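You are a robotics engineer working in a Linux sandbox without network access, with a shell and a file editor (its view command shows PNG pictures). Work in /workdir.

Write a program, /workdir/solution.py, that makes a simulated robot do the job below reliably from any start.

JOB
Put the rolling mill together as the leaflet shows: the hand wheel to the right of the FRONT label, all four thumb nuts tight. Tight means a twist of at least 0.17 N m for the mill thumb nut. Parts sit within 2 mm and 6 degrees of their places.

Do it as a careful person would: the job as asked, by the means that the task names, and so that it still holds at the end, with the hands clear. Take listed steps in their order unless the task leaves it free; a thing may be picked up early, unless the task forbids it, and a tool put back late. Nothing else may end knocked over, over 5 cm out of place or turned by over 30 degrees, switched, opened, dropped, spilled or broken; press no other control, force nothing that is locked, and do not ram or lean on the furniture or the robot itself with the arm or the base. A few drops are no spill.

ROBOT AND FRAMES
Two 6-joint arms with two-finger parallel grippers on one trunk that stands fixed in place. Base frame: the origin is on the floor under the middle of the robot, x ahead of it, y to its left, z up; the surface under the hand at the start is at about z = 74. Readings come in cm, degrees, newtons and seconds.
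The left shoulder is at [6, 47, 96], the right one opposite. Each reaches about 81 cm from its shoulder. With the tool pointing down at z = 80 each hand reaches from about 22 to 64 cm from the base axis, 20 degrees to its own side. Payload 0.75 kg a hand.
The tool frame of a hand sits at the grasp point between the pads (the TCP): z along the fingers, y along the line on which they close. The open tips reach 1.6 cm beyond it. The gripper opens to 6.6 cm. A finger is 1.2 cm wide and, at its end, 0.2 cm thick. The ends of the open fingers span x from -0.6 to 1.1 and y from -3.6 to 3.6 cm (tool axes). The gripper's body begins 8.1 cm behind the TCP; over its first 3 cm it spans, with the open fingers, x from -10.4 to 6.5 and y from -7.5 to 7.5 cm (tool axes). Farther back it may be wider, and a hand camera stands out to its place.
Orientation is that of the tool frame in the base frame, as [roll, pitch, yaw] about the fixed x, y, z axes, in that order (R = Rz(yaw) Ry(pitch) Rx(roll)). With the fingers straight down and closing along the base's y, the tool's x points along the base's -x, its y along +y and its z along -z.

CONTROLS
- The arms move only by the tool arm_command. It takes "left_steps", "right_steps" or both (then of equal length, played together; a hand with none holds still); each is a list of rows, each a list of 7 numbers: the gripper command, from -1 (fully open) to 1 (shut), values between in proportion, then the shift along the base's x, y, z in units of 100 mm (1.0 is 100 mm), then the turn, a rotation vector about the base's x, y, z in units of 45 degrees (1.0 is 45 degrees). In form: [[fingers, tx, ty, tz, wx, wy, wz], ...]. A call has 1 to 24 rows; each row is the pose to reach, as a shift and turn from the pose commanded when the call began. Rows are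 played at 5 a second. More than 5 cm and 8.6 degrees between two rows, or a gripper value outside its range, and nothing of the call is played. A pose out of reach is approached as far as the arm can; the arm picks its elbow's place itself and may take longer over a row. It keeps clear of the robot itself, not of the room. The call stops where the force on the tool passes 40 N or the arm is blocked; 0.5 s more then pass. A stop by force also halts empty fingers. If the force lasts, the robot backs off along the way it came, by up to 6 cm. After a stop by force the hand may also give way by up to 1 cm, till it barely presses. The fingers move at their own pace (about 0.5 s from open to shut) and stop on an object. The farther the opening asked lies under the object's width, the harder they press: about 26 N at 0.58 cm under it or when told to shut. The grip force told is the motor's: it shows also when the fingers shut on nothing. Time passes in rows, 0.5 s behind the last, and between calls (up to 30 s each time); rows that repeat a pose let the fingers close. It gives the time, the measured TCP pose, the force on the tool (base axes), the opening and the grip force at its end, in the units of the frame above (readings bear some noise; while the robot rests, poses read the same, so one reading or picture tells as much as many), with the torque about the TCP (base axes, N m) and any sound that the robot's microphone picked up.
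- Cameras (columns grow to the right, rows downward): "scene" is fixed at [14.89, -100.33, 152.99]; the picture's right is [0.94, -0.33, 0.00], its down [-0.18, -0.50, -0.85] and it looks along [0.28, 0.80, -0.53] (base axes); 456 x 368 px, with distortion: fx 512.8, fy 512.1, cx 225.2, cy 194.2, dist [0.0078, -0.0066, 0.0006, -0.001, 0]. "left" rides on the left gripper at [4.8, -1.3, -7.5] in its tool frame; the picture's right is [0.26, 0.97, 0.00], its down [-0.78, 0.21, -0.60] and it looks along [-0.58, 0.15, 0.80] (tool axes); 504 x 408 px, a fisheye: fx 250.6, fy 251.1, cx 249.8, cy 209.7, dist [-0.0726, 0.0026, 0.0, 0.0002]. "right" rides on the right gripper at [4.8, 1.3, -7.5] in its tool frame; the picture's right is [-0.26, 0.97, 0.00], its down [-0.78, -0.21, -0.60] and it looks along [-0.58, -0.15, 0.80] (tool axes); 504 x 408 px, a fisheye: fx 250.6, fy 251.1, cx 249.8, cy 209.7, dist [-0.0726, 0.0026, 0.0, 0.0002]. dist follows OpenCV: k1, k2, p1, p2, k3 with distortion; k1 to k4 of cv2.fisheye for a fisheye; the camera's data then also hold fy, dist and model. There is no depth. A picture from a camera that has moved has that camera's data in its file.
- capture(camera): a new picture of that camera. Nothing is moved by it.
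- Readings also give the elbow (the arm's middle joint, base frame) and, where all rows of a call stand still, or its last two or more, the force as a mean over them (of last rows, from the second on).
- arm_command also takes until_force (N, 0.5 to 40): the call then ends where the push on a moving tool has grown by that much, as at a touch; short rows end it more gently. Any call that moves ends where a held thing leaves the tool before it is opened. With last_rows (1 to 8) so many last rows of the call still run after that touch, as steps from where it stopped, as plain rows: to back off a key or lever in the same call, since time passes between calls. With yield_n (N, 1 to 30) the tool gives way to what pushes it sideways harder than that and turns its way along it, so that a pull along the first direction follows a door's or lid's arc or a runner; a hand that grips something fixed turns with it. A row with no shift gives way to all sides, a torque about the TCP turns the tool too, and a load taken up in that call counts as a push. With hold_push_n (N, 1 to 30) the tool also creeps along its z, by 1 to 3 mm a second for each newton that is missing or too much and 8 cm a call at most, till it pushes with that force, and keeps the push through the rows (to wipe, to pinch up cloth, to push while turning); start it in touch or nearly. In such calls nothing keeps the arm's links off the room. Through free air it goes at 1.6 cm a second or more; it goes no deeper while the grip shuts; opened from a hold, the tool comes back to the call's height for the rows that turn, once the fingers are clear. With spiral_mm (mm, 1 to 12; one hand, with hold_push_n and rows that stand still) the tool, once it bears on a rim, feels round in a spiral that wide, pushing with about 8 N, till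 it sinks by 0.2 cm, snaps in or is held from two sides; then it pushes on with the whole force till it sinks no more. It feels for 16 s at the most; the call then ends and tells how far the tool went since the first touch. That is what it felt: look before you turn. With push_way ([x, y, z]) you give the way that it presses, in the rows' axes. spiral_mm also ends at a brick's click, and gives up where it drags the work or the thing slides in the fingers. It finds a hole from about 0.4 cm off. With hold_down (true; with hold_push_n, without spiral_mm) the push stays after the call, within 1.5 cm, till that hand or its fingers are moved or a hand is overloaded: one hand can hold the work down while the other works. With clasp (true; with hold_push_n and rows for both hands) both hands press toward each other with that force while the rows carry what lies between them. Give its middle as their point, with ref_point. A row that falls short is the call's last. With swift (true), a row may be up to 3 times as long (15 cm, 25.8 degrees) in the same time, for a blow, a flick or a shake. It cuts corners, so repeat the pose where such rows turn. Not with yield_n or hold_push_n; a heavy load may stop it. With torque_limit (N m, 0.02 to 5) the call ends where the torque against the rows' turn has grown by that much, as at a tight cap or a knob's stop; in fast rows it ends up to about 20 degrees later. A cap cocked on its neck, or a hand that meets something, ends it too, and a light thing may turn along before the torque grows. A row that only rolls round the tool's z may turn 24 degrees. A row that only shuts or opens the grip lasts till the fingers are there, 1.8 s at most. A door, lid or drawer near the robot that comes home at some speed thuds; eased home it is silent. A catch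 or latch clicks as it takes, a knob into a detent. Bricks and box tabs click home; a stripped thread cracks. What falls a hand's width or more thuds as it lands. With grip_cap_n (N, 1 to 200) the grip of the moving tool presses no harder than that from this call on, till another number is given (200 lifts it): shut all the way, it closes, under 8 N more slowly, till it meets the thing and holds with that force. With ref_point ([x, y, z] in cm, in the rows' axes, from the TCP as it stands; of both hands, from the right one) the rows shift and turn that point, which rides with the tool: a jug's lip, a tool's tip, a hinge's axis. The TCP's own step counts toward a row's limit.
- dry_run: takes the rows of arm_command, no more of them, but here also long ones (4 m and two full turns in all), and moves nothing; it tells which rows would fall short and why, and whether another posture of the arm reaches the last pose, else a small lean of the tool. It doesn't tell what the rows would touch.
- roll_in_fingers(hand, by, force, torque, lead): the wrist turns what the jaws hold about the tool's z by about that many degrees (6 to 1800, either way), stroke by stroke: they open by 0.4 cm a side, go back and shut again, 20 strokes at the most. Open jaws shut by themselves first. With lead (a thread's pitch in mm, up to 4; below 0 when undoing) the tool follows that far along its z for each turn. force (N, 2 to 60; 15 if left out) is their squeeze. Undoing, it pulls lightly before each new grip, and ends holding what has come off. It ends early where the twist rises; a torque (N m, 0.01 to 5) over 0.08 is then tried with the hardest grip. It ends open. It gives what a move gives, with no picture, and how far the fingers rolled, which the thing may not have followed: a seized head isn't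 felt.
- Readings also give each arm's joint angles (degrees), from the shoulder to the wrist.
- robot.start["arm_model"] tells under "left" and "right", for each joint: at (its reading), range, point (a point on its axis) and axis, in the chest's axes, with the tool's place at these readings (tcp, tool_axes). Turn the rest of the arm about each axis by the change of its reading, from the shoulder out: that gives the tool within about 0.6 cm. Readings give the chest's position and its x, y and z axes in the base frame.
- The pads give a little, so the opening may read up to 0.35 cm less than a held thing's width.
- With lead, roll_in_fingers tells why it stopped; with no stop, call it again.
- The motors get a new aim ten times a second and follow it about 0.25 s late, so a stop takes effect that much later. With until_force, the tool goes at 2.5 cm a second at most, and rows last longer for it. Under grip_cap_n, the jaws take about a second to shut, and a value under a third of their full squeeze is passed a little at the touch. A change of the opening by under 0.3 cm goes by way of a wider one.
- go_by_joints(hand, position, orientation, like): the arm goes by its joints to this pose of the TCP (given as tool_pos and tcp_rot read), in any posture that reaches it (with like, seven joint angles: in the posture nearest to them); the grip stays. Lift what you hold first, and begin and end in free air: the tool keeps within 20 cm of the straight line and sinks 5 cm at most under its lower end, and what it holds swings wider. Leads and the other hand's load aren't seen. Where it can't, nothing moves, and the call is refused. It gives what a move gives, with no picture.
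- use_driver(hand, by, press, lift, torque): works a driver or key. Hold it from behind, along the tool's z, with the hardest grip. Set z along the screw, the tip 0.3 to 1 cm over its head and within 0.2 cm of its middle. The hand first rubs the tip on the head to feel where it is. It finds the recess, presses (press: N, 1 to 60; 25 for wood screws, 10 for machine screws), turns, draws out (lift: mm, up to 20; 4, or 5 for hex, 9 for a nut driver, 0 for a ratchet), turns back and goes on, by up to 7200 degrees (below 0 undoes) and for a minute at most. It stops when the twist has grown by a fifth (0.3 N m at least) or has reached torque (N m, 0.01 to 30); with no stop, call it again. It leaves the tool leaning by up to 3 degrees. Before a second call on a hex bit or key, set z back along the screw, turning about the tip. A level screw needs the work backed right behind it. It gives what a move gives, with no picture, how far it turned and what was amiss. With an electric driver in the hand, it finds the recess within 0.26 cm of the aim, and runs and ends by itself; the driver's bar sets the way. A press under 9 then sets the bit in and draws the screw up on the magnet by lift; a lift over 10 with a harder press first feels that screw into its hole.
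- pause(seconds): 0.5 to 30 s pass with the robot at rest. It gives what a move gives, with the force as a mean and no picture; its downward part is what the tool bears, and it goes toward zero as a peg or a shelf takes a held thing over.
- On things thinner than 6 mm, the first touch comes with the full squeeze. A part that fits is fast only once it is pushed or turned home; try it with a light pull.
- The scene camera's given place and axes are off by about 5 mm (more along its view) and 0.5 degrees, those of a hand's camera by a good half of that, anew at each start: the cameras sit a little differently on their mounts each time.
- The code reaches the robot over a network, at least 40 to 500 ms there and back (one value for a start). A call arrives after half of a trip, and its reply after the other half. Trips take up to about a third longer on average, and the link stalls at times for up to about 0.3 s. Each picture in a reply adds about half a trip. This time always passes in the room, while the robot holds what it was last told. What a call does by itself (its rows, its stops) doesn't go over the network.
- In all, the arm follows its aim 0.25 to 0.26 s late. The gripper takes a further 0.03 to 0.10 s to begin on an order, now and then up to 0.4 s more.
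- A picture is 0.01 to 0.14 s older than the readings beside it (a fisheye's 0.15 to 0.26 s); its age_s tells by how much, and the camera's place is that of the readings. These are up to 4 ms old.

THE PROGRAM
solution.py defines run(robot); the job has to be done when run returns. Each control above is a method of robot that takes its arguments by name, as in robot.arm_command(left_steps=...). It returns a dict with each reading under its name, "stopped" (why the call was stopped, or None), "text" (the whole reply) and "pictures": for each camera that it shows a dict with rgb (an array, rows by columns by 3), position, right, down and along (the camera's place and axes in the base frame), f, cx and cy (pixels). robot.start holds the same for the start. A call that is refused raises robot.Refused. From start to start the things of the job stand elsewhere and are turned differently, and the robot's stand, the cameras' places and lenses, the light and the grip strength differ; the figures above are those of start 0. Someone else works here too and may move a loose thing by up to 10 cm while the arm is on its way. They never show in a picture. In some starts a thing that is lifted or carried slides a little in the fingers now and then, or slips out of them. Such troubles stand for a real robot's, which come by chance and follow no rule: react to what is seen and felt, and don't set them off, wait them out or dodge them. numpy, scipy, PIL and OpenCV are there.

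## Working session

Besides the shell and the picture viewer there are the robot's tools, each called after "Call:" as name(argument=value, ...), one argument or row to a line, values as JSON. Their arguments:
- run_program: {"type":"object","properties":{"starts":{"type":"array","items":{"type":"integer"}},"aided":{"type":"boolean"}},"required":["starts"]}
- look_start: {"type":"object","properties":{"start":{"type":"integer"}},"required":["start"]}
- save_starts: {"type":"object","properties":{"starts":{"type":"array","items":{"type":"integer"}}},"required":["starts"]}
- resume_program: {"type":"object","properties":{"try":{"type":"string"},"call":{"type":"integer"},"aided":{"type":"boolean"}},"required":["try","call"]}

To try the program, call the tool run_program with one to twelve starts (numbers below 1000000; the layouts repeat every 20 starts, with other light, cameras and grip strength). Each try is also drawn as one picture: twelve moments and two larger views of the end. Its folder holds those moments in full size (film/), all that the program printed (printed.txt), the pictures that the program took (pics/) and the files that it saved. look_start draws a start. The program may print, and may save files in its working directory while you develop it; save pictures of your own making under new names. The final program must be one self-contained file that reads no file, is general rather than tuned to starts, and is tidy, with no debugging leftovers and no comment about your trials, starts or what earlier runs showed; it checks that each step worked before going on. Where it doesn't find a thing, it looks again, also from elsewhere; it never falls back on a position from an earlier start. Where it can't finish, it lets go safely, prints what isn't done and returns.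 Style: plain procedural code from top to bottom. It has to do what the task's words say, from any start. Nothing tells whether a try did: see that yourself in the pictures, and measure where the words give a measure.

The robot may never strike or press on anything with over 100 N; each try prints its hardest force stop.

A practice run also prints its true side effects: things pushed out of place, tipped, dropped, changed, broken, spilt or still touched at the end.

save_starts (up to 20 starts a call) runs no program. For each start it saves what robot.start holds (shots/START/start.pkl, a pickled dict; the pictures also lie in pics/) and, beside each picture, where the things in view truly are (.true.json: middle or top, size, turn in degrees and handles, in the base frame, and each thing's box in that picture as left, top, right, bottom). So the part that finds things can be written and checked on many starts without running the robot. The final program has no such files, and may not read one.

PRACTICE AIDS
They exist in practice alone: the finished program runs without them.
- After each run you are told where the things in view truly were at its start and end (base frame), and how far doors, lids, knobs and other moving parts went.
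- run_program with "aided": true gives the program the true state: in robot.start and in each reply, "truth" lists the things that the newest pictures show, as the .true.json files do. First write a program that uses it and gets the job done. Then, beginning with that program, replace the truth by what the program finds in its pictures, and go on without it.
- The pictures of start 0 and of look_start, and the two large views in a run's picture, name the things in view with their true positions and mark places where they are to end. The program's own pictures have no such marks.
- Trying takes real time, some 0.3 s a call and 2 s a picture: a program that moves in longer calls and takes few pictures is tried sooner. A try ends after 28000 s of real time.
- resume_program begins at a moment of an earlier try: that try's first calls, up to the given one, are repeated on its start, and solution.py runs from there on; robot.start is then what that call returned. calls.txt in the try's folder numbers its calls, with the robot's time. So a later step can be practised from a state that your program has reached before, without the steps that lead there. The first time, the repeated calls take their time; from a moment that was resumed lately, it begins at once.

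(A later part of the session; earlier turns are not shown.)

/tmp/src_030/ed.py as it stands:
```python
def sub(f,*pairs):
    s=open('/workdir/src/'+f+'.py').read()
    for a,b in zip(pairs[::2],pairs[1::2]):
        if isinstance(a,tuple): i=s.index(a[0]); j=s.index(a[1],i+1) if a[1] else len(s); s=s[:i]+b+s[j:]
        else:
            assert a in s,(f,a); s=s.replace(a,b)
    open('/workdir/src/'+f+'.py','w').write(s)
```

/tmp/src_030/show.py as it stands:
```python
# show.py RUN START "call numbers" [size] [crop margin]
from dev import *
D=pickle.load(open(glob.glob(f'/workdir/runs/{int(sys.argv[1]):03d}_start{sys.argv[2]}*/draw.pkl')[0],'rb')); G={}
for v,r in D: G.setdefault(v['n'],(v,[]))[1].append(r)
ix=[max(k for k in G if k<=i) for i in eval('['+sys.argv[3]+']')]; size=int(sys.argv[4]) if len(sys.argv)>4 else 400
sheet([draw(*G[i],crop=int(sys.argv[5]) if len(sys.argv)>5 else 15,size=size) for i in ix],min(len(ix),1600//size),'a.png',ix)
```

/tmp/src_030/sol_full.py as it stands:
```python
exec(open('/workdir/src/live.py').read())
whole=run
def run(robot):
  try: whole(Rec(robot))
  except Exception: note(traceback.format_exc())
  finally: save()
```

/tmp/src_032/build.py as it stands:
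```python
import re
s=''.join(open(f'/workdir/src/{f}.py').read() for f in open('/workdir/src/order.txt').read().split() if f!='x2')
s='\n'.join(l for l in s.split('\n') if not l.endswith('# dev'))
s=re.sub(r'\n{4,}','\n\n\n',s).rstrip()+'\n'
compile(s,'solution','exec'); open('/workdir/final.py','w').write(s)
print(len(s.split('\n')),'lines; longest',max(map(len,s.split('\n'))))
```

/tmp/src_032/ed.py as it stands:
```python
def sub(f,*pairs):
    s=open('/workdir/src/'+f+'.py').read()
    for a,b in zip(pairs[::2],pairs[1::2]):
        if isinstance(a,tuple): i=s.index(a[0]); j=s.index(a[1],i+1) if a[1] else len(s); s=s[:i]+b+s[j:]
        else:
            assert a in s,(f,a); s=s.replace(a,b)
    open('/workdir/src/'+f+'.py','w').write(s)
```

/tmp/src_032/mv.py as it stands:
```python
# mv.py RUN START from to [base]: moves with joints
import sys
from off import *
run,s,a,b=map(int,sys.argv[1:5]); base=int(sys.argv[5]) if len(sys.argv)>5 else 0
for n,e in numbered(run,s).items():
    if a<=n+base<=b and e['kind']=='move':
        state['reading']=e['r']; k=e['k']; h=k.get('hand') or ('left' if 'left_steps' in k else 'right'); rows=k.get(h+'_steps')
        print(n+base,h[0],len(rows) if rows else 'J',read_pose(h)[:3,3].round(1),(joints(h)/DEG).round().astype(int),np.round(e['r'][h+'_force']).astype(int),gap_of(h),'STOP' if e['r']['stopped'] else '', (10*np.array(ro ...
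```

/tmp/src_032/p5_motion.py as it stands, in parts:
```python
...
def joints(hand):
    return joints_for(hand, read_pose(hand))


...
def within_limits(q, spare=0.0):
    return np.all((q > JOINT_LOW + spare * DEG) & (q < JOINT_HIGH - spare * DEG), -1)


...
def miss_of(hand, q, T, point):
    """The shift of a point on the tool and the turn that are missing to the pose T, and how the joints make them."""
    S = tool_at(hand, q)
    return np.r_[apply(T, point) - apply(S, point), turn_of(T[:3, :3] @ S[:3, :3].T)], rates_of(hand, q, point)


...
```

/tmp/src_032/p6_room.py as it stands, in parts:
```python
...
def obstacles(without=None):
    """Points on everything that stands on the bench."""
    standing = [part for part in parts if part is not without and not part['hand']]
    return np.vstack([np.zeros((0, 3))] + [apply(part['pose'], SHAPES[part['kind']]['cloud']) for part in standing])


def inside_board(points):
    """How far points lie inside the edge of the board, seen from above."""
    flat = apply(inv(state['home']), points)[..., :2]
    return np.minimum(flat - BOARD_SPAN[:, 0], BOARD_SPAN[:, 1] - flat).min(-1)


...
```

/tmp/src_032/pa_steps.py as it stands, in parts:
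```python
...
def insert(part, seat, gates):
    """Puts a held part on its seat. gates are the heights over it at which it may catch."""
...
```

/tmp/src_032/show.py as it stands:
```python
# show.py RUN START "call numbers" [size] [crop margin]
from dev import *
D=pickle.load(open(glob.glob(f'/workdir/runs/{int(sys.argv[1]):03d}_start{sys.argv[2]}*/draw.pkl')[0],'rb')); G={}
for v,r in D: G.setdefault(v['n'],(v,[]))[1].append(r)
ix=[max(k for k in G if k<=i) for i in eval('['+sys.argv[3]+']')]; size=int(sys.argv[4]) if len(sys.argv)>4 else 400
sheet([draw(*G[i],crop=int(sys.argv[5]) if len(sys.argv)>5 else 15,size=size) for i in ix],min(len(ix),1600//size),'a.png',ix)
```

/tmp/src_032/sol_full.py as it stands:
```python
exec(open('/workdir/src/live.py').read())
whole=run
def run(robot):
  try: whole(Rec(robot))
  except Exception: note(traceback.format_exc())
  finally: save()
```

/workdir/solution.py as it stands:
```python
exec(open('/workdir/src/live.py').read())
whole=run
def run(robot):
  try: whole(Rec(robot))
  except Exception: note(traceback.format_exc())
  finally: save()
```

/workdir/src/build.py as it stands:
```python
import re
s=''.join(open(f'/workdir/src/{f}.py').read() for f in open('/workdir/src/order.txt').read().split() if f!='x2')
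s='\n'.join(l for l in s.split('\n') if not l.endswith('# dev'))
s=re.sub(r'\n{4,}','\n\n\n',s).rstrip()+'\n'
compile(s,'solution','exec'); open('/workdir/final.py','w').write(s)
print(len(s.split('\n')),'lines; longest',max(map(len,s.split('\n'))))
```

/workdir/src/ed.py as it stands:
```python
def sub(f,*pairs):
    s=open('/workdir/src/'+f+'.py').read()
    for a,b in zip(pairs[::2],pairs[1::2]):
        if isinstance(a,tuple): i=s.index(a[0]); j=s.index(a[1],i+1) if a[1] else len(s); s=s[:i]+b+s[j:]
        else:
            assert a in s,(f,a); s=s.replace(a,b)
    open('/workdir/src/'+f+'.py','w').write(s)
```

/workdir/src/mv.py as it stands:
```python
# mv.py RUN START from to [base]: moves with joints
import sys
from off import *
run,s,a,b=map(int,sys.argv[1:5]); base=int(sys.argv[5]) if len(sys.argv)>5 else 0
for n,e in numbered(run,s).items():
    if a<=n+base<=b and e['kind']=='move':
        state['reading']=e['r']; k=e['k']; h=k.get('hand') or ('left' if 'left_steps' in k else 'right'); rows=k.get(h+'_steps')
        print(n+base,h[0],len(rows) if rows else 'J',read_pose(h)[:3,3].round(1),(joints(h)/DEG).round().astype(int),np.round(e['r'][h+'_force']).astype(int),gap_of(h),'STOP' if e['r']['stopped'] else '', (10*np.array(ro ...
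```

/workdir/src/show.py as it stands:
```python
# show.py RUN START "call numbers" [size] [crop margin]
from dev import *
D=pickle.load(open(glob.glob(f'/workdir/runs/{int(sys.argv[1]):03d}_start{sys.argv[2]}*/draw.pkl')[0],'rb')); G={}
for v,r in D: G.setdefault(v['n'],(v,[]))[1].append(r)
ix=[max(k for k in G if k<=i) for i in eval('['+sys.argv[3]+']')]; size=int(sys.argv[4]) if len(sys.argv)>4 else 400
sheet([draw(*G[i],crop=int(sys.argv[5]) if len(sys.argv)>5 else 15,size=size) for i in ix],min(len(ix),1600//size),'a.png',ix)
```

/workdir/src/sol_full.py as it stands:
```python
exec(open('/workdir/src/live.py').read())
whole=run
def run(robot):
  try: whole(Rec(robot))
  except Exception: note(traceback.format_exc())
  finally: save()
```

```bash
cd /workdir; ./lg 32 148 | tail -12; n=$(./lg 32 148 | grep -m1 "cap has shifted" | cut -d' ' -f1); ./lg 32 148 $((n-45)) $((n+35)); for s in 142 151 147; do echo == $s; ./lg 32 $s | grep -v SEATED; done
```

```text
399 SEATED cap .28 52 [.01 .04 -.01] [.28 .12 .18] ([40.4, 5.6, 84.1], 93.0, 0)
420 TROUBLE the cap has shifted in the fingers
450 TROUBLE the cap has shifted in the fingers
479 TROUBLE the cap has shifted in the fingers
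509 TROUBLE the cap has shifted in the fingers
537 TROUBLE the cap has shifted in the fingers
565 TROUBLE the cap has shifted in the fingers
596 TROUBLE the cap has shifted in the fingers
624 TROUBLE the cap has shifted in the fingers
663 RETRY
669 TROUBLE the cap has shifted in the fingers
669 GAVE UP 9
376 held .20 [-.11 .04 .18 -.34 -5.51 .22] 2.43
376 mill .55 218 [-.06 -.16 -.14 -.02 -.45 .15]
376 line [.01 -.05 3.95] [-.3 6.55 -.75]
378 held .19 [-.01 0. .02 -.28 -.65 -.05] 2.43
378 mill .57 228 [-.04 -.01 -.05 -.01 -.1 -.01]
378 line [.08 -.06 2.46] [-.66 1.46 -.34]
380 held .19 [-.01 -.02 .05 .6 -.35 .01] 2.43
380 mill .57 232 [.01 -.02 .03 -.04 .04 .11]
380 line [.06 -.06 2.36] [.33 .58 .32]
382 held .20 [-.01 0. .06 -.13 -1.46 -.09] 2.43
382 mill .58 217 [.02 .02 .04 -0. -.18 -.09]
382 line [.05 .03 3.33] [-.12 1.52 .06]
383 lower 2.70 [-.12 .08 2.57] [8.7, 20.1, -2.3] 2.43
388 line [-.08 0. 2.6]
388 room .26
389 lower 1.90 [-0. -.03 2.38] [-4.6, -8.6, 2.6] 2.43
390 feel [.07 -.02 2.03] [1.1, 2.8, -.2] 2.43
391 lower 1.65 [.03 -.09 1.55] [-.8, -2.8, .0] 2.43
392 lower .80 [.01 -.07 1.12] [2.4, 3.9, 3.1] 2.43
393 lower .15 [.03 -.04 .47] [-1.4, -3.7, 3.3] 2.43
394 lower -.30 [.02 -.06 .11] [1.5, 5.4, 7.5] 2.43
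395 held .31 [-.01 -0. .05 -.07 -1.64 -.25] 2.43
395 mill .53 260 [-.02 -.01 -.09 .24 .04 .03]
395 home [.02 -.02 .18]
399 mill .55 254 [.01 .02 .05 -.05 -.08 .16]
399 SEATED cap .28 52 [.01 .04 -.01] [.28 .12 .18] ([40.4, 5.6, 84.1], 93.0, 0)
399 CHECKPOINT 8 cpu 32 clock 550.7
399 plan cap [47.21 40.5 75.25 -1. -2.5 91.] cost 2.1 left seat lean 2 1 2.45 3
403 pick .68 [47.41 40.49 75.15 -2.46 -1.88 90.52] [-.02 -.2 -.11 -.53 1.33 -.44]
410 held .52 [.13 .01 -.17 .45 1.06 -.52] 2.43
412 held .54 [.01 0. -0. .18 -.79 .32] 2.4
412 mill .62 217 [-.04 .13 .1 .01 .39 -.1]
412 line [-.09 -.12 3.89] [-.09 -1.05 -.44]
414 held .56 [-.01 .01 .01 -.38 -.05 .07] 2.4
414 mill .61 211 [.09 -.02 .07 .01 -.04 .19]
414 line [-.22 0. 2.96] [.48 .03 -.19]
415 lower 2.70 [-.03 -.05 2.57] [.6, -1.0, 2.2] 2.4
420 line [-.05 .07 2.68]
420 room -.10
420 TROUBLE the cap has shifted in the fingers
425 down [-.04 -.25 .13 -.34 .08 .04]
431 spot mill 0 .53 [40.55 9.93 74.79 -.14 -.2 2.55]
431 plan cap [47.41 40.49 75.15 -2.46 -1.88 90.52] cost 2.1 left seat lean 5 5 2.45 3
433 pick .73 [47.74 40.39 75.13 -3.59 -2.76 89.78] [-.1 -.33 -.04 -1.28 .18 -.72]
440 held .51 [-.01 .02 -.2 .12 .59 -.23] 2.43
442 held .59 [.01 0. 0. -.17 .56 .02] 2.4
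442 mill .60 201 [-.02 .1 .04 .04 .01 -.1]
442 line [-.03 .05 4.01] [.03 .63 -.44]
444 held .62 [-0. -0. 0. .1 -.17 -.08] 2.4
444 mill .59 205 [-.01 -.04 .02 -.09 .13 -.03]
444 line [.01 -.03 3.11] [-.19 .03 .25]
445 lower 2.70 [.05 .06 2.64] [-1.7, 1.2, 1.5] 2.4
450 line [-.06 -.06 2.74]
450 room -.10
450 TROUBLE the cap has shifted in the fingers
455 down [.08 -.16 .22 -.26 .02 .25]
== 142
112 TROUBLE the nut is not where it was
191 SHOVED [44.62 14.51 74.85 -.61 -.1 3.33] [44.37 14.83 74.8 0. 0. .81]
366 !! arm_command stopped in row 1 (left hand): the force on the tool passed its limit at 40 N (the readings are from after the stop); the commanded pose is now the mea []
366 TROUBLE the arm was stopped on its way
485 RETRY
610 RETRY
629 RETRY
638 TROUBLE the nut slipped from the fingers
1035 SHOVED [50.44 12.51 74.91 -.1 .26 -2.94] [58.45 9.03 74.8 0. 0. .81]
1063 SHOVED [54.14 10.67 74.85 -.17 .32 -4.99] [58.45 9.03 74.8 0. 0. .81]
1089 SHOVED [57.14 9.13 74.88 -.17 .25 -6.05] [58.45 9.03 74.8 0. 0. .81]
== 151
167 SHOVED [36.25 7.19 74.87 -.54 -.08 3.19] [36.53 7.54 74.8 0. 0. -.37]
476 RETRY
529 TROUBLE the nut sits badly in the fingers
530 !! arm_command stopped in row 1 (left hand): the held thing left the tool; the commanded pose is now the measured one []
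530 TROUBLE the nut slipped from the fingers
607 !! arm_command stopped in row 1 (left hand): the force on the tool passed its limit at 44 N (the readings are from after the stop); the commanded pose is now the mea []
607 TROUBLE the arm was stopped on its way
963 SHOVED [41.69 6. 74.89 -.48 -.19 -8.08] [48.49 2.46 74.8 0. 0. -.37]
987 SHOVED [43.15 5.19 74.96 -.49 -.24 -9.23] [48.49 2.46 74.8 0. 0. -.37]
1009 SHOVED [44.2 4.5 74.89 -.51 -.32 -9.24] [48.49 2.46 74.8 0. 0. -.37]
1031 SHOVED [45.35 3.69 74.87 -.5 -.26 -9.22] [48.49 2.46 74.8 0. 0. -.37]
1052 SHOVED [46.43 2.94 74.9 -.29 -.14 -8.46] [48.49 2.46 74.8 0. 0. -.37]
1070 SHOVED [47.1 2.42 74.87 -.24 .57 -7.74] [48.49 2.46 74.8 0. 0. -.37]
== 147
143 SHOVED [40.02 9.81 74.83 -.39 .08 1.87] [40.28 10.01 74.8 0. 0. .19]
257 TROUBLE the wheel is not seen on its seat
933 SHOVED [44.05 8.36 74.87 -.21 .13 -5.57] [54.31 3.06 74.8 0. 0. .19]
957 SHOVED [46.19 7.21 74.88 -.14 .14 -6.44] [54.31 3.06 74.8 0. 0. .19]
981 SHOVED [48.34 5.96 74.86 -.2 .17 -6.85] [54.31 3.06 74.8 0. 0. .19]
1005 SHOVED [50.39 4.71 74.86 -.07 .21 -6.45] [54.31 3.06 74.8 0. 0. .19]
1030 SHOVED [53.11 3.14 74.74 -.17 -.69 -6.31] [54.31 3.06 74.8 0. 0. .19]
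```

```bash
cd /workdir; ./lg 32 142 340 385; cd src; export OMP_NUM_THREADS=1 OPENBLAS_NUM_THREADS=1; python3 mv.py 32 142 360 367; cd ..; ./lg 32 151 590 612; cd src;  python3 mv.py 32 151 601 608; cd ..; ./lg 32 147 245 275
```

```text
340 held .65 [-.1 .01 -.06 -1.16 .12 .35] 2.41
342 held .55 [.03 -.01 -.03 .33 -.82 .36] 2.41
342 mill .58 273 [-.02 -.08 -.05 -.2 -.02 -.15]
342 line [.03 .04 7.09] [-.2 -.56 -.28]
344 held .61 [-0. 0. 0. -.49 -.19 -.35] 2.41
344 mill .58 268 [-.01 .04 .02 -.12 -.01 .13]
344 line [-.14 .02 6.02] [.74 .38 .39]
345 lower 5.80 [.03 0. 5.78] [8.5, -6.1, -4.2] 2.41
347 line [-.01 -.02 5.8]
347 room .49
348 lower 5.00 [.09 -.06 5.42] [-2.6, 2.5, 6.1] 2.41
349 feel [-.09 .04 4.92] [-1.0, .7, -1.5] 2.41
350 lower 3.88 [-.04 .03 3.88] [-1.4, .2, 1.7] 2.41
351 lower 2.77 [-.04 -.01 2.94] [.3, .2, 2.5] 2.41
352 lower 1.65 [-.01 .03 1.78] [1.8, -.1, 2.1] 2.41
353 lower .80 [-.05 .05 .88] [.9, -.4, 1.3] 2.41
354 lower .15 [-.01 .02 .26] [-8.7, 7.1, .0] 2.41
355 lower -.30 [-.01 .01 .06] [-3.6, 3.6, 6.5] 2.41
356 held .50 [-.01 -0. -0. 1.29 -.64 -.11] 2.41
356 mill .46 221 [-0. .01 .05 -.06 -.03 .05]
356 home [.01 -.01 .02]
360 mill .60 301 [.03 0. -.02 .08 .08 -.07]
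360 SEATED double .49 62 [.01 -.01 -.01] [.49 .1 .3] ([45.1, 17.9, 81.3], 93.0, 0)
360 CHECKPOINT 6 cpu 44 clock 558.9
360 plan roller [66.12 30.16 77.53 .44 17.73 .86] cost .2 left seat lean 12 0 3.0 2
363 pick .61 [66.68 30.34 77.9 -.84 20.01 .01] [.42 .17 .52 -1.11 2.29 -1.04]
366 !! arm_command stopped in row 1 (left hand): the force on the tool passed its limit at 40 N (the readings are from after the stop); the commanded pose is now the mea []
366 TROUBLE the arm was stopped on its way
367 plan roller [66.68 30.34 77.9 -.84 20.01 .01] cost .9 left seat lean 15 10 3.0 2
371 pick .53 [66.56 30.22 77.98 -.24 20.1 .42] [-.13 -.12 .03 .52 .09 .5]
377 held .53 [-.04 .01 .03 .27 .1 -.27] 2.92
380 held .55 [-.01 .01 .11 -.98 .07 -0.] 2.92
380 mill .55 175 [.03 -.11 -.03 -.41 -.02 .03]
380 line [.23 -.06 5.55] [-.14 .8 -.22]
382 held .60 [.01 -0. -0. .17 0. .1] 2.92
382 mill .59 185 [-.03 -.01 .01 -.07 -.06 -.02]
382 line [.07 -.09 4.39] [.09 -.32 0.]
383 lower 3.80 [.02 .01 3.91] [.0, -.1, .0] 2.92
383 line [.02 .01 3.91]
383 room .72
384 lower 3.00 [-.04 .04 3.14] [-.1, -.1, -.4] 2.92
385 lower 1.65 [-.07 -.01 1.78] [-.4, -.6, .4] 2.92
361 l 24 [65.1 27.9 93.4] [ 18  54  29  -1  84 -66] [-18   6  -2] 6.59  
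362 l 10 [65.4 28.5 82.4] [ 18  57  44  -1  67 -70] [-10   3   1] 6.59  
364 l 2 [65.5 28.6 82.4] [ 18  57  44  -2  66 -70] [-9  3  2] 4.51  
365 l 7 [67.8 28.6 80.9] [ 16  66  28   1  72 -73] [-32   8   6] 4.51  
366 l 1 [67.7 28.7 80. ] [ 16  67  28   1  72 -73] [21 -6 -4] 4.51 STOP [[-0.2, -0.2, -0.9]]
367 l 12 [67.6 28.6 90.4] [ 16  59  24   1  81 -73] [-11   2  -4] 4.51  
590 feel [-.14 -.26 .85] [3.4, 6.8, -.2] 2.2
591 lower -.00 [-.09 -.1 .06] [-1.1, -2.8, 3.0] 2.2
592 lower -.30 [-.1 -.12 -.04] [3.1, 3.3, 10.5] 2.2
593 held .68 [.02 -0. 0. -.03 -.76 0.] 2.2
593 mill .46 335 [.01 -.11 .01 -.16 -.05 -.04]
593 home [-.11 -.08 -.06]
597 mill .43 617 [.06 .01 .03 .2 -.37 -.23]
597 SEATED nut .62 61 [-.06 -.04 -.01] [.62 .56 .59 .56] ([32.8, 3.3, 87.5], -145.0, 0)
597 CHECKPOINT 13 cpu 46 clock 1061.4
597 plan nut [36.18 34.43 74.7 0. 0. -60.] cost .0 left seat lean 0 0 2.35 2
601 pick .44 [36.26 34.38 74.82 -.1 -1.36 -58.93] [.08 .05 .12 .57 -1.18 1.07]
607 !! arm_command stopped in row 1 (left hand): the force on the tool passed its limit at 44 N (the readings are from after the stop); the commanded pose is now the mea []
607 TROUBLE the arm was stopped on its way
608 plan nut [36.26 34.38 74.82 -.1 -1.36 -58.93] cost .0 left seat lean 1 0 2.35 2
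611 pick .54 [36.29 34.4 74.98 .2 -2.42 -57.51] [.01 .03 .16 .77 -.74 1.41]
602 l 2 [36.5 34.2 80.2] [ 24  16 125  -3  39 -36] [-3  2  1] 3.81  
603 l 5 [36.7 33.9 76.3] [ 24  22 126  -2  31 -37] [-3  0 12] 3.81  
604 l 1 [36.8 33.9 76.3] [ 24  22 126  -2  31 -36] [-6  3 25] 3.88  
605 l 1 [36.8 33.9 76.3] [ 24  22 126  -2  30 -36] [-8  4 31] 3.88  
606 l 1 [36.8 33.9 76.3] [ 24  22 126  -2  30 -36] [-10   5  38] 3.92  
607 l 1 [36.9 33.9 76.4] [ 24  22 126  -2  30 -36] [1 0 5] 3.95 STOP [[-0.0, 0.0, -0.2]]
608 l 12 [37.5 33.9 84.6] [ 24   9 123  -3  44 -36] [-1  0 -6] 3.85  
245 lower 1.60 [-.11 .09 1.54] [-9.6, 9.5, -3.1] 2.92
246 line [-0. -.02 1.57]
246 room .46
247 lower .80 [.05 -.18 1.27] [-5.2, 4.5, 3.7] 2.92
248 feel [-.05 -.18 1.26] [-5.6, 5.5, 3.0] 2.92
249 lower .60 [-.02 -.26 1.28] [-.1, 1.5, 7.4] 2.92
250 feel [-.16 .07 .45] [2.1, -2.0, -.7] 2.92
251 lower .15 [.06 .06 .06] [-.2, -.7, .0] 2.92
252 lower -.30 [.06 .04 -.01] [1.5, -.5, 5.3] 2.92
253 held .62 [-.02 .02 .06 -.5 .13 .18] 2.92
253 mill .27 118 [.08 .06 -.02 .15 -.41 .01]
253 home [.03 -.04 -.05]
257 mill .41 237 [-.05 -.03 -.03 -.11 -.23 .31]
257 SEATED wheel .58 144 [.04 -.23 -.36] [.58 .12 .27] ([40.0, 8.8, 79.7], -88.0, 11)
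257 TROUBLE the wheel is not seen on its seat
263 spot mill 0 .53 [40.13 9.8 74.79 -.41 -.16 1.85]
267 below wheel .49 [40.17 9.67 79.44 -.28 -9.22 2.19]
267 CHECKPOINT 4 cpu 31 clock 398.6
267 plan double [35.48 -10.31 76.34 .16 -.46 79.73] cost 3.7 left seat lean 25 25 2.45 3
269 pick .65 [35.43 -10.05 76.42 -.57 .17 79.97] [.25 .09 .08 -.14 .88 .24]
274 held .69 [.06 .01 -.04 .08 .19 -.5] 2.44
```

```bash
cd /workdir/src; export OMP_NUM_THREADS=1 OPENBLAS_NUM_THREADS=1; python3 show.py 32 148 "382,395,410,414"; grep -h " room " ../runs/03[12]*/out.txt | awk '{printf "%s ",$NF}' | fold -w 200
```

```text
0.28 0.30 0.40 0.39 0.36 0.48 1.19 1.21 -0.02 0.06 0.83 0.96 0.76 0.87 0.95 0.67 0.61 0.36 0.13 0.18 0.48 0.46 0.36 0.44 0.98 1.00 0.11 0.18 0.85 0.95 0.80 0.78 0.83 0.66 0.73 0.39 0.17 0.18 0.48 0.46
 0.45 0.36 1.06 1.06 0.10 -0.04 0.21 0.21 0.47 0.43 0.19 0.17 1.13 1.16 0.11 0.24 1.11 0.83 0.82 0.75 0.94 0.67 0.63 0.38 0.13 0.29 0.10 0.22 0.16 0.10 0.35 0.22 1.15 1.14 -0.02 -0.02 1.06 1.02 0.99 0
.75 0.75 0.81 0.95 0.67 0.61 0.36 0.38 0.12 0.18 0.18 0.23 0.25 0.49 0.72 0.65 0.11 0.17 0.41 0.41 0.90 0.74 0.79 0.78 0.92 0.59 0.77 0.41 0.29 0.32 0.50 0.46 0.30 0.32 1.08 1.05 -0.01 0.02 0.96 0.82 
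0.72 0.86 0.90 0.76 0.62 0.40 0.09 0.25 0.44 0.44 0.37 0.22 1.14 1.15 0.26 -0.10 -0.10 -0.08 -0.09 -0.12 -0.09 -0.10 -0.10 -0.03 -0.09 0.38 0.33 0.52 0.52 0.45 0.47 1.17 1.20 0.08 0.11 0.97 0.98 0.98 
0.69 0.84 0.88 0.62 0.65 0.38 0.39 0.32 0.57 0.58 0.54 0.55 0.46 0.20 1.10 1.10 0.11 0.09 1.03 0.96 0.75 0.85 0.90 0.66 0.67 0.38 0.41 0.21 0.53 0.51 0.01 0.40 0.94 0.97 0.08 0.12 0.55 0.75 0.71 0.86 
0.94 0.63 0.67 0.39 
```

View /workdir/v/a.png

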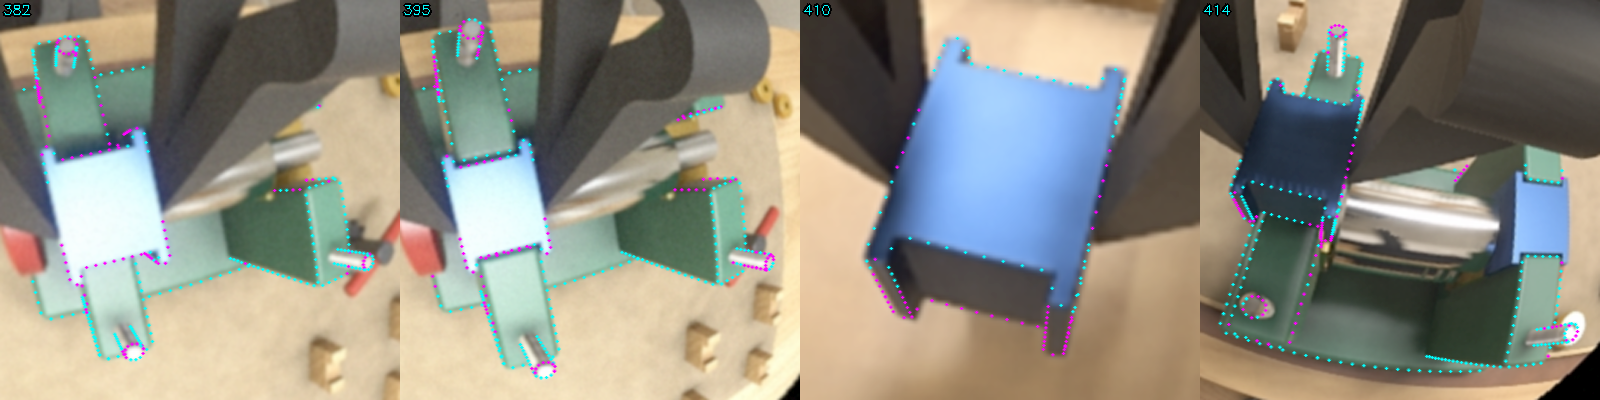

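View /workdir/runs/032_start154/film.png

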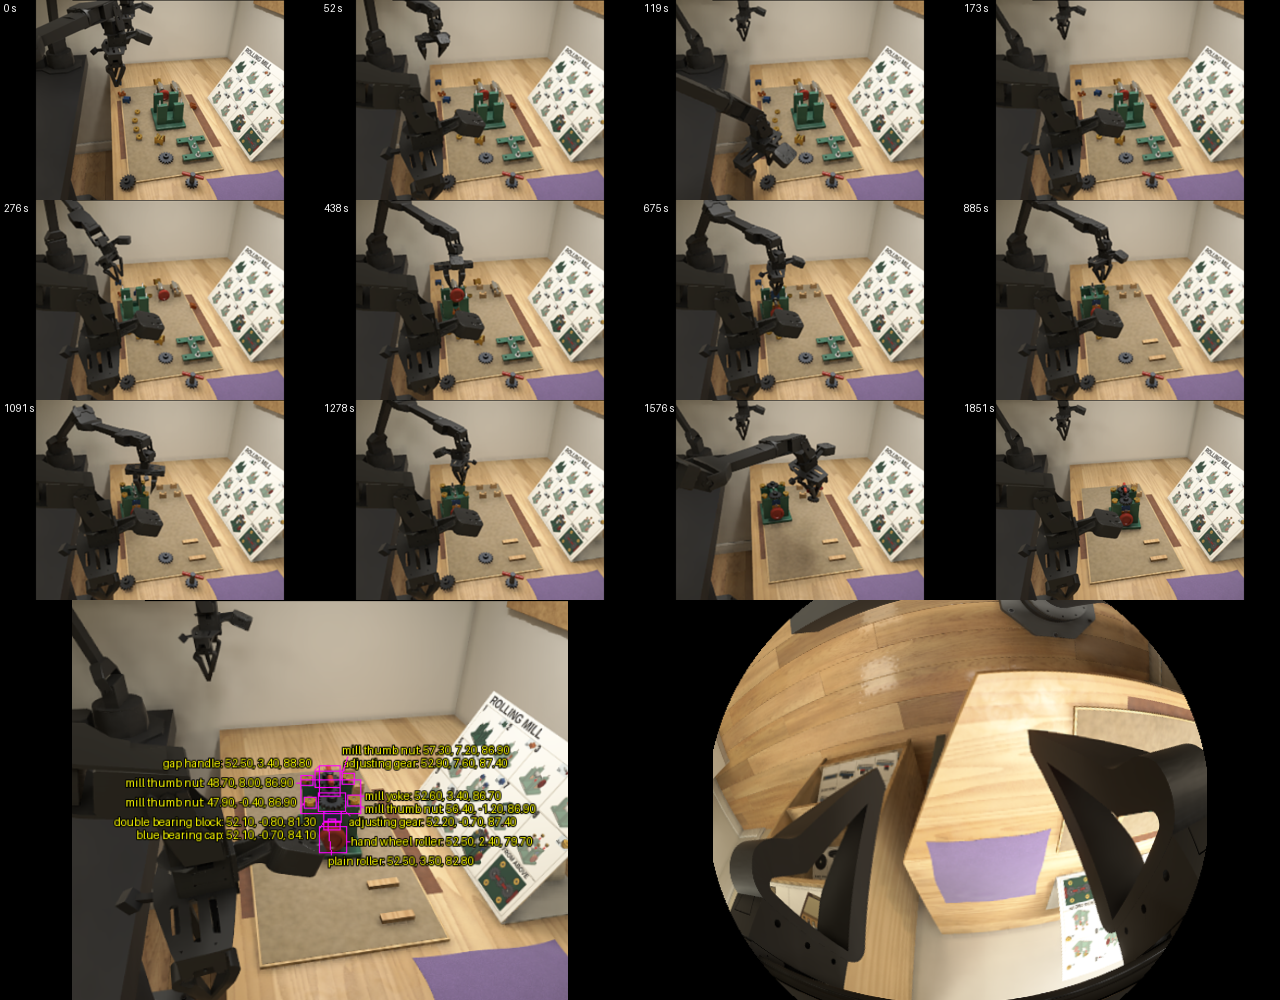

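```bash
cd /workdir; ./lg 32 142 596 660 | grep -v " mill "| cut -c1-110; ./lg 32 151 520 545
```

```text
601 held .64 [.03 .02 -.21 -.36 2.17 -.14] 2.29
603 held .70 [.03 -.01 -.05 -.16 -.7 -.02] 2.26
603 line [-.01 .27 2.63] [-.76 -.37 -.04]
605 held .70 [.01 -0. -.01 -0. .04 -.01] 2.26
605 line [.03 .1 1.51] [.19 -.19 -.22]
606 lower 1.00 [-.03 .01 .98] [-1.1, -.1, 1.9] 2.26
606 line [-.03 .01 .98]
606 room .78
607 lower .20 [.01 -.01 .73] [-2.3, 1.4, 8.6] 2.26
608 feel [-.24 .05 .05] [-1.7, .1, 1.5] 2.18
609 lower -.30 [-.19 .03 .02] [-1.3, .0, 14.3] 2.18
610 held .63 [-0. -0. -.03 -.55 .5 .02] 2.18
610 home [-.21 .04 .05]
610 RETRY
612 held .65 [-.02 .01 .15 -.54 -.26 .12] 2.22
612 line [-.22 .05 .09] [1.39 .67 -.28]
614 held .66 [0. .01 .04 -.52 .14 .03] 2.18
614 line [-.23 .08 .12] [1.71 .56 -.15]
616 held .66 [-0. 0. .04 -.25 -.05 .02] 2.22
616 line [-.22 .06 .12] [1.48 .92 .1]
618 held .65 [-.01 0. .03 -.27 -.18 .03] 2.22
618 line [-.21 .04 .12] [1.22 .81 -.36]
620 lower 1.00 [-.27 .11 .38] [13.5, -12.5, -18.5] 2.22
625 line [-.24 .09 .38]
625 room .92
626 lower .20 [-.22 .08 .34] [-2.1, -1.0, -4.7] 2.22
627 lower -.30 [-.2 .07 .31] [.4, -2.3, 5.2] 2.22
628 feel [-.19 .1 .36] [-7.2, 2.4, .2] 2.22
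629 held .53 [.03 -.02 .14 .23 1.86 -.16] 2.22
629 home [-.29 .11 .26]
629 RETRY
631 held .64 [-.08 .02 .16 -.37 -.78 .21] 2.22
631 line [-.22 .05 .11] [.69 .37 -.42]
633 held .58 [.05 -.01 .12 .12 .37 -.1] 2.18
633 line [-.29 .11 .27] [.95 1.06 -.32]
635 held .62 [-.01 0. .08 0. .24 -.03] 2.18
635 line [-.28 .1 .23] [1.05 1.29 .08]
637 held .65 [-.02 .01 .07 -.07 -.3 .02] 2.18
637 line [-.27 .1 .21] [.82 .96 .05]
638 TROUBLE the nut slipped from the fingers
649 below nut .53 [40.27 18.66 87.59 -6.68 -3.77 95.59]
649 CHECKPOINT 14 cpu 63 clock 984.6
653 SEATED nut .61 61 [-.05 -.05 .03] [.61 .55 .6 .57] ([49.8, 9.8, 87.5], 137.0, 0)
658 twist .12 2.26 329 -.09 [-.05 .08 .5]
521 mill .52 342 [.06 .15 -.05 .95 -.39 -.17]
521 SEATED nut .66 61 [-.03 -.02 .02] [.66 .58 .62 .59] ([41.4, 3.8, 87.5], 87.0, 0)
521 CHECKPOINT 11 cpu 40 clock 940.7
521 plan nut [42.31 28.42 75.5 0. 0. 60.] cost .0 left seat lean 0 1 2.35 2
523 pick .47 [42.25 28.46 75.59 -.78 .06 61.05] [.01 .07 .09 -.62 .43 1.05]
529 held .10 [-.11 .11 -.04 .5 1.73 -.33] 2.31
529 TROUBLE the nut sits badly in the fingers
530 !! arm_command stopped in row 1 (left hand): the held thing left the tool; the commanded pose is now the measured one []
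530 TROUBLE the nut slipped from the fingers
537 below nut .57 [42.22 28. 75.5 -.63 .87 57.49]
537 plan nut [42.22 28. 75.5 -.63 .87 57.49] cost .1 left seat lean 1 1 2.35 2
539 pick .52 [42.18 28.08 75.58 -.63 .43 56.44] [.04 .07 .07 -.2 -.37 -1.05]
```

```bash
cd /workdir/src; export OMP_NUM_THREADS=1 OPENBLAS_NUM_THREADS=1
cat > /tmp/e1.py <<'EOF'
import sys; sys.path.insert(0,'/workdir/src')
from ed import sub
sub('p3a_view','paint in (BRONZE, BRASS, IRON)','paint in (BLUE, BRONZE, BRASS, IRON)')
sub('p9_plan',"'cap': (0.5,)","'cap': (0.6,)",
"        cost += 1.5 * ~within_limits(q, np.array([5, 2.5, 10, 10, 8, 15]))\n",
"        cost += 1.5 * ~within_limits(q, np.array([5, 2.5, 10, 10, 8, 15])) + (np.minimum(q[:, 2] / DEG - 52, 0) / 20) ** 2\n",
"< -radius - 0.8))","< -radius - 2.2))",
"    hands, count = list(SIDE), len(grips)\n","    hands, count = list(SIDE), len(grips)\n    own = own + np.random.default_rng(state['troubles']).uniform(0, max(state['tries'] - 1, 0), count)\n",
"""With aside, the part is only to be set down out of the way.\"\"\"""","""With aside, the part is only to be set down out of the way.
    The more often a step has failed, the more the choice varies.\"\"\"""")
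sub('p6_room','inside_board(points) > -0.4','inside_board(points) > -0.6')
sub('pb_run',"    for tries in range(9):\n        try:\n","    for tries in range(9):\n        state['tries'] = tries\n        try:\n")
sub('pa_steps',"((0.17, 0.17, 0.25) if","((0.3, 0.3, 0.25) if","obstacles())[0] < -0.05 or not","obstacles())[0] < -0.15 or not",
"THREAD * (kind == 'nut')) * Z) < 0.35)","THREAD if kind == 'nut' else 0.3) * Z) < 0.35)")
sub('p5_motion',"""        if np.all(abs(miss_of(hand, joints(hand), T, point)[0]) < allowed):
""","""        if np.all(abs(miss_of(hand, joints(hand), T, point)[0]) < allowed) or state['reading'][hand + '_force'][2] > 15:
""","""The wrist sticks least and does what it can.\"\"\"""","""The wrist sticks least and does what it can.

    It ends early if the hand bears on something.\"\"\"""")
sub('t16',"state['last seen']={}","state.update({'last seen':{},'tries':0,'troubles':0})")
EOF
python3 /tmp/e1.py; python3 t16.py "[0,1,2,3,4,5,6,7,8]" & python3 t16.py "[9,10,12,13,14,15,16,17,18,19]"; wait
```

```text
9 [40. 10.] 4| brL(13.2) brL(8.1) doL(10.0) yoR!(30) geR!(35) haR!(30) 12
0 [40. 10.] 4| brL(7.7) caL!(35) yoR!(40) geR!(35) 14
10 [40. 10.] 4| yoR!(30) geR!(35) haR!(30) 10
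12 [42. 12.] 3| brL(10.9) caL!(30) haL(7.1) nuL(6.2) yoR(15.2) geR(6.0) 14
13 [40. 10.] 6| yoR(29.3) yoL(16.1) geR!(40) haR!(30) 11
1 [40. 10.] 7| doL(15.9) yoR!(30) geR(6.8) haR!(30) 34
14 [40. 10.] 4| brL(18.4) yoR!(30) geR(6.9) haR!(30) 9
2 [45. 15.] 4| brL(20.5) caL!(30) yoR!(55) geL!(35) geR(6.9) haR(6.6) 17
3 [40. 10.] 5| caL(11.8) yoR!(35) geR!(35) haR!(30) 9
15 [40. 10.] 5| brL(10.8) caL(14.3) yoR!(30) geR(7.2) haR!(30) 21
4 [42. 12.] 3| brL(9.2) caL!(35) yoR!(40) haR(5.6) 8
16 [40. 10.] 7| brL(11.2) yoR(29.9) yoL(16.1) geR(6.6) haR!(30) 9
17 [38.  8.] 4| caR!(30) geR!(30) 6
5 [42. 12.] 4| doL(8.1) caL!(35) caL(9.2) yoR!(40) geR!(30) geR(6.3) haR(5.5) 14
6 [40. 10.] 5| caL!(30) yoR!(30) geL!(30) haR!(30) 8
18 [38.  8.] 4| brL(11.4) doL(10.6) yoR(19.6) geR!(30) 22
7 [40. 10.] 4| brL(10.8) nuL(6.8) nuR(8.3) yoR(22.4) geR!(40) haR!(30) 13
19 [48. 19.] 2| doL(8.3) yoL(20.3) haR(5.4) 6
8 [40. 10.] 5| yoR(29.2) yoL(16.2) geR!(40) 7
```

```bash
cd /workdir/src; python3 build.py; cp ../final.py ../solution.py
```

```text
2012 lines; longest 135
```

Call:
run_program(
  starts=[168,170],
)

```text
start 168: the program ran to its end; ended at 2127 s after 1236 calls; force stops 5, the hardest at 47 N; side effects: none; picture: runs/033_start168/film.png
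truly, at the start (base frame, cm): bronze bearing block middle [35.6, 17.9, 75.6], turned 146.0 degrees; bronze bearing block middle [44.5, 29.4, 75.6], turned 85.0 degrees; hand wheel roller middle [55.4, 23.1, 77.9], turned -90.0 degrees; double bearing block middle [39.7, 42.5, 75.5], turned -163.0 degrees; double bearing block middle [57.0, 34.7, 75.9], turned -180.0 degrees; plain roller middle [62.7, 24.0, 77.9], turned -90.0 degrees; blue bearing cap middle [38.5, -13.6, 76.0], turned -111.0 degrees; blue bearing cap middle [47.2, 40.3, 75.2], turned 1.0 degrees; mill yoke middle [61.1, -13.6, 77.1], turned 133.0 degrees; adjusting gear middle [43.2, -25.3, 75.8], turned -113.0 degrees; adjusting gear middle [54.5, -31.4, 75.0], turned 156.0 degrees; gap handle middle [32.8, 0.9, 76.4], turned 118.0 degrees; mill thumb nut middle [40.0, 9.0, 75.5], turned -90.0 degrees; mill thumb nut middle [40.0, 3.2, 75.5], turned -90.0 degrees; mill thumb nut middle [40.0, -2.6, 75.5], turned -90.0 degrees; mill thumb nut middle [40.0, -8.4, 75.5], turned -90.0 degrees
truly, at the end (base frame, cm): hand wheel roller middle [52.5, 2.1, 79.7], turned -96.0 degrees; double bearing block middle [52.1, -1.2, 81.3], turned -96.0 degrees; plain roller middle [52.6, 3.1, 82.8], turned -96.0 degrees; blue bearing cap middle [52.1, -1.2, 84.1], turned 84.0 degrees; mill yoke middle [52.6, 2.9, 86.7], turned 84.0 degrees; adjusting gear middle [52.2, -1.3, 87.4], turned -155.0 degrees; adjusting gear middle [53.0, 7.1, 87.4], turned 119.0 degrees; gap handle middle [52.6, 2.9, 88.8], turned 85.0 degrees; mill thumb nut middle [48.8, 7.6, 86.9], turned -118.0 degrees; mill thumb nut middle [57.3, 6.7, 86.9], turned -123.0 degrees; mill thumb nut middle [56.4, -1.7, 86.9], turned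 -171.0 degrees; mill thumb nut middle [47.9, -0.8, 86.9], turned 145.0 degrees
Trying again, because the handle does not go in.
Trying again, because the arm was stopped on its way.
Trying again, because the arm was stopped on its way.
Trying again, because the arm was stopped on its way.
Trying again, because the handle does not go in.
Trying again, because the handle does not go in.
The mill is assembled.

start 170: the program ran to its end; ended at 1506 s after 952 calls; force stops 0; side effects: none; picture: runs/033_start170/film.png
truly, at the start (base frame, cm): bronze bearing block middle [59.7, 34.3, 75.3], turned 161.0 degrees; bronze bearing block middle [36.2, 26.7, 75.6], turned 4.0 degrees; hand wheel roller middle [55.4, 23.1, 77.9], turned -90.0 degrees; double bearing block middle [48.9, 33.7, 76.0], turned 32.0 degrees; double bearing block middle [31.5, 15.3, 75.2], turned 171.0 degrees; plain roller middle [62.7, 24.0, 77.9], turned -90.0 degrees; blue bearing cap middle [46.3, 39.9, 75.2], turned -174.0 degrees; blue bearing cap middle [44.0, -8.5, 76.0], turned -15.0 degrees; mill yoke middle [55.3, -12.9, 77.0], turned 97.0 degrees; adjusting gear middle [33.2, -8.8, 75.5], turned 166.0 degrees; adjusting gear middle [52.8, -28.4, 75.5], turned 94.0 degrees; gap handle middle [35.8, -21.8, 77.2], turned -177.0 degrees; mill thumb nut middle [39.7, 12.1, 75.5], turned -6.0 degrees; mill thumb nut middle [40.4, 4.9, 75.5], turned -9.0 degrees; mill thumb nut middle [40.0, -2.6, 75.5], turned -90.0 degrees; mill thumb nut middle [40.0, -8.4, 75.5], turned -90.0 degrees
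truly, at the end (base frame, cm): hand wheel roller middle [52.7, 2.2, 79.7], turned -96.0 degrees; double bearing block middle [52.4, -1.0, 81.3], turned 85.0 degrees; plain roller middle [52.8, 3.1, 82.8], turned -95.0 degrees; blue bearing cap middle [52.4, -1.0, 84.1], turned -95.0 degrees; mill yoke middle [52.7, 3.0, 86.7], turned 85.0 degrees; adjusting gear middle [52.3, -1.1, 87.4], turned -149.0 degrees; adjusting gear middle [53.0, 7.2, 87.4], turned -107.0 degrees; gap handle middle [52.6, 3.1, 88.8], turned 84.0 degrees; mill thumb nut middle [48.9, 7.7, 86.9], turned -55.0 degrees; mill thumb nut middle [48.1, -0.7, 86.9], turned -26.0 degrees; mill thumb nut middle [57.4, 6.9, 86.9], turned -82.0 degrees; mill thumb nut middle [56.7, -1.5, 86.9], turned -145.0 degrees
The mill is assembled.
```

```bash
cd /workdir; cp src/sol_full.py solution.py; df -h . | tail -1; du -sh runs
```

```text
/dev/vda        252G  8.5G   73G  11% /
7.1G	runs
```

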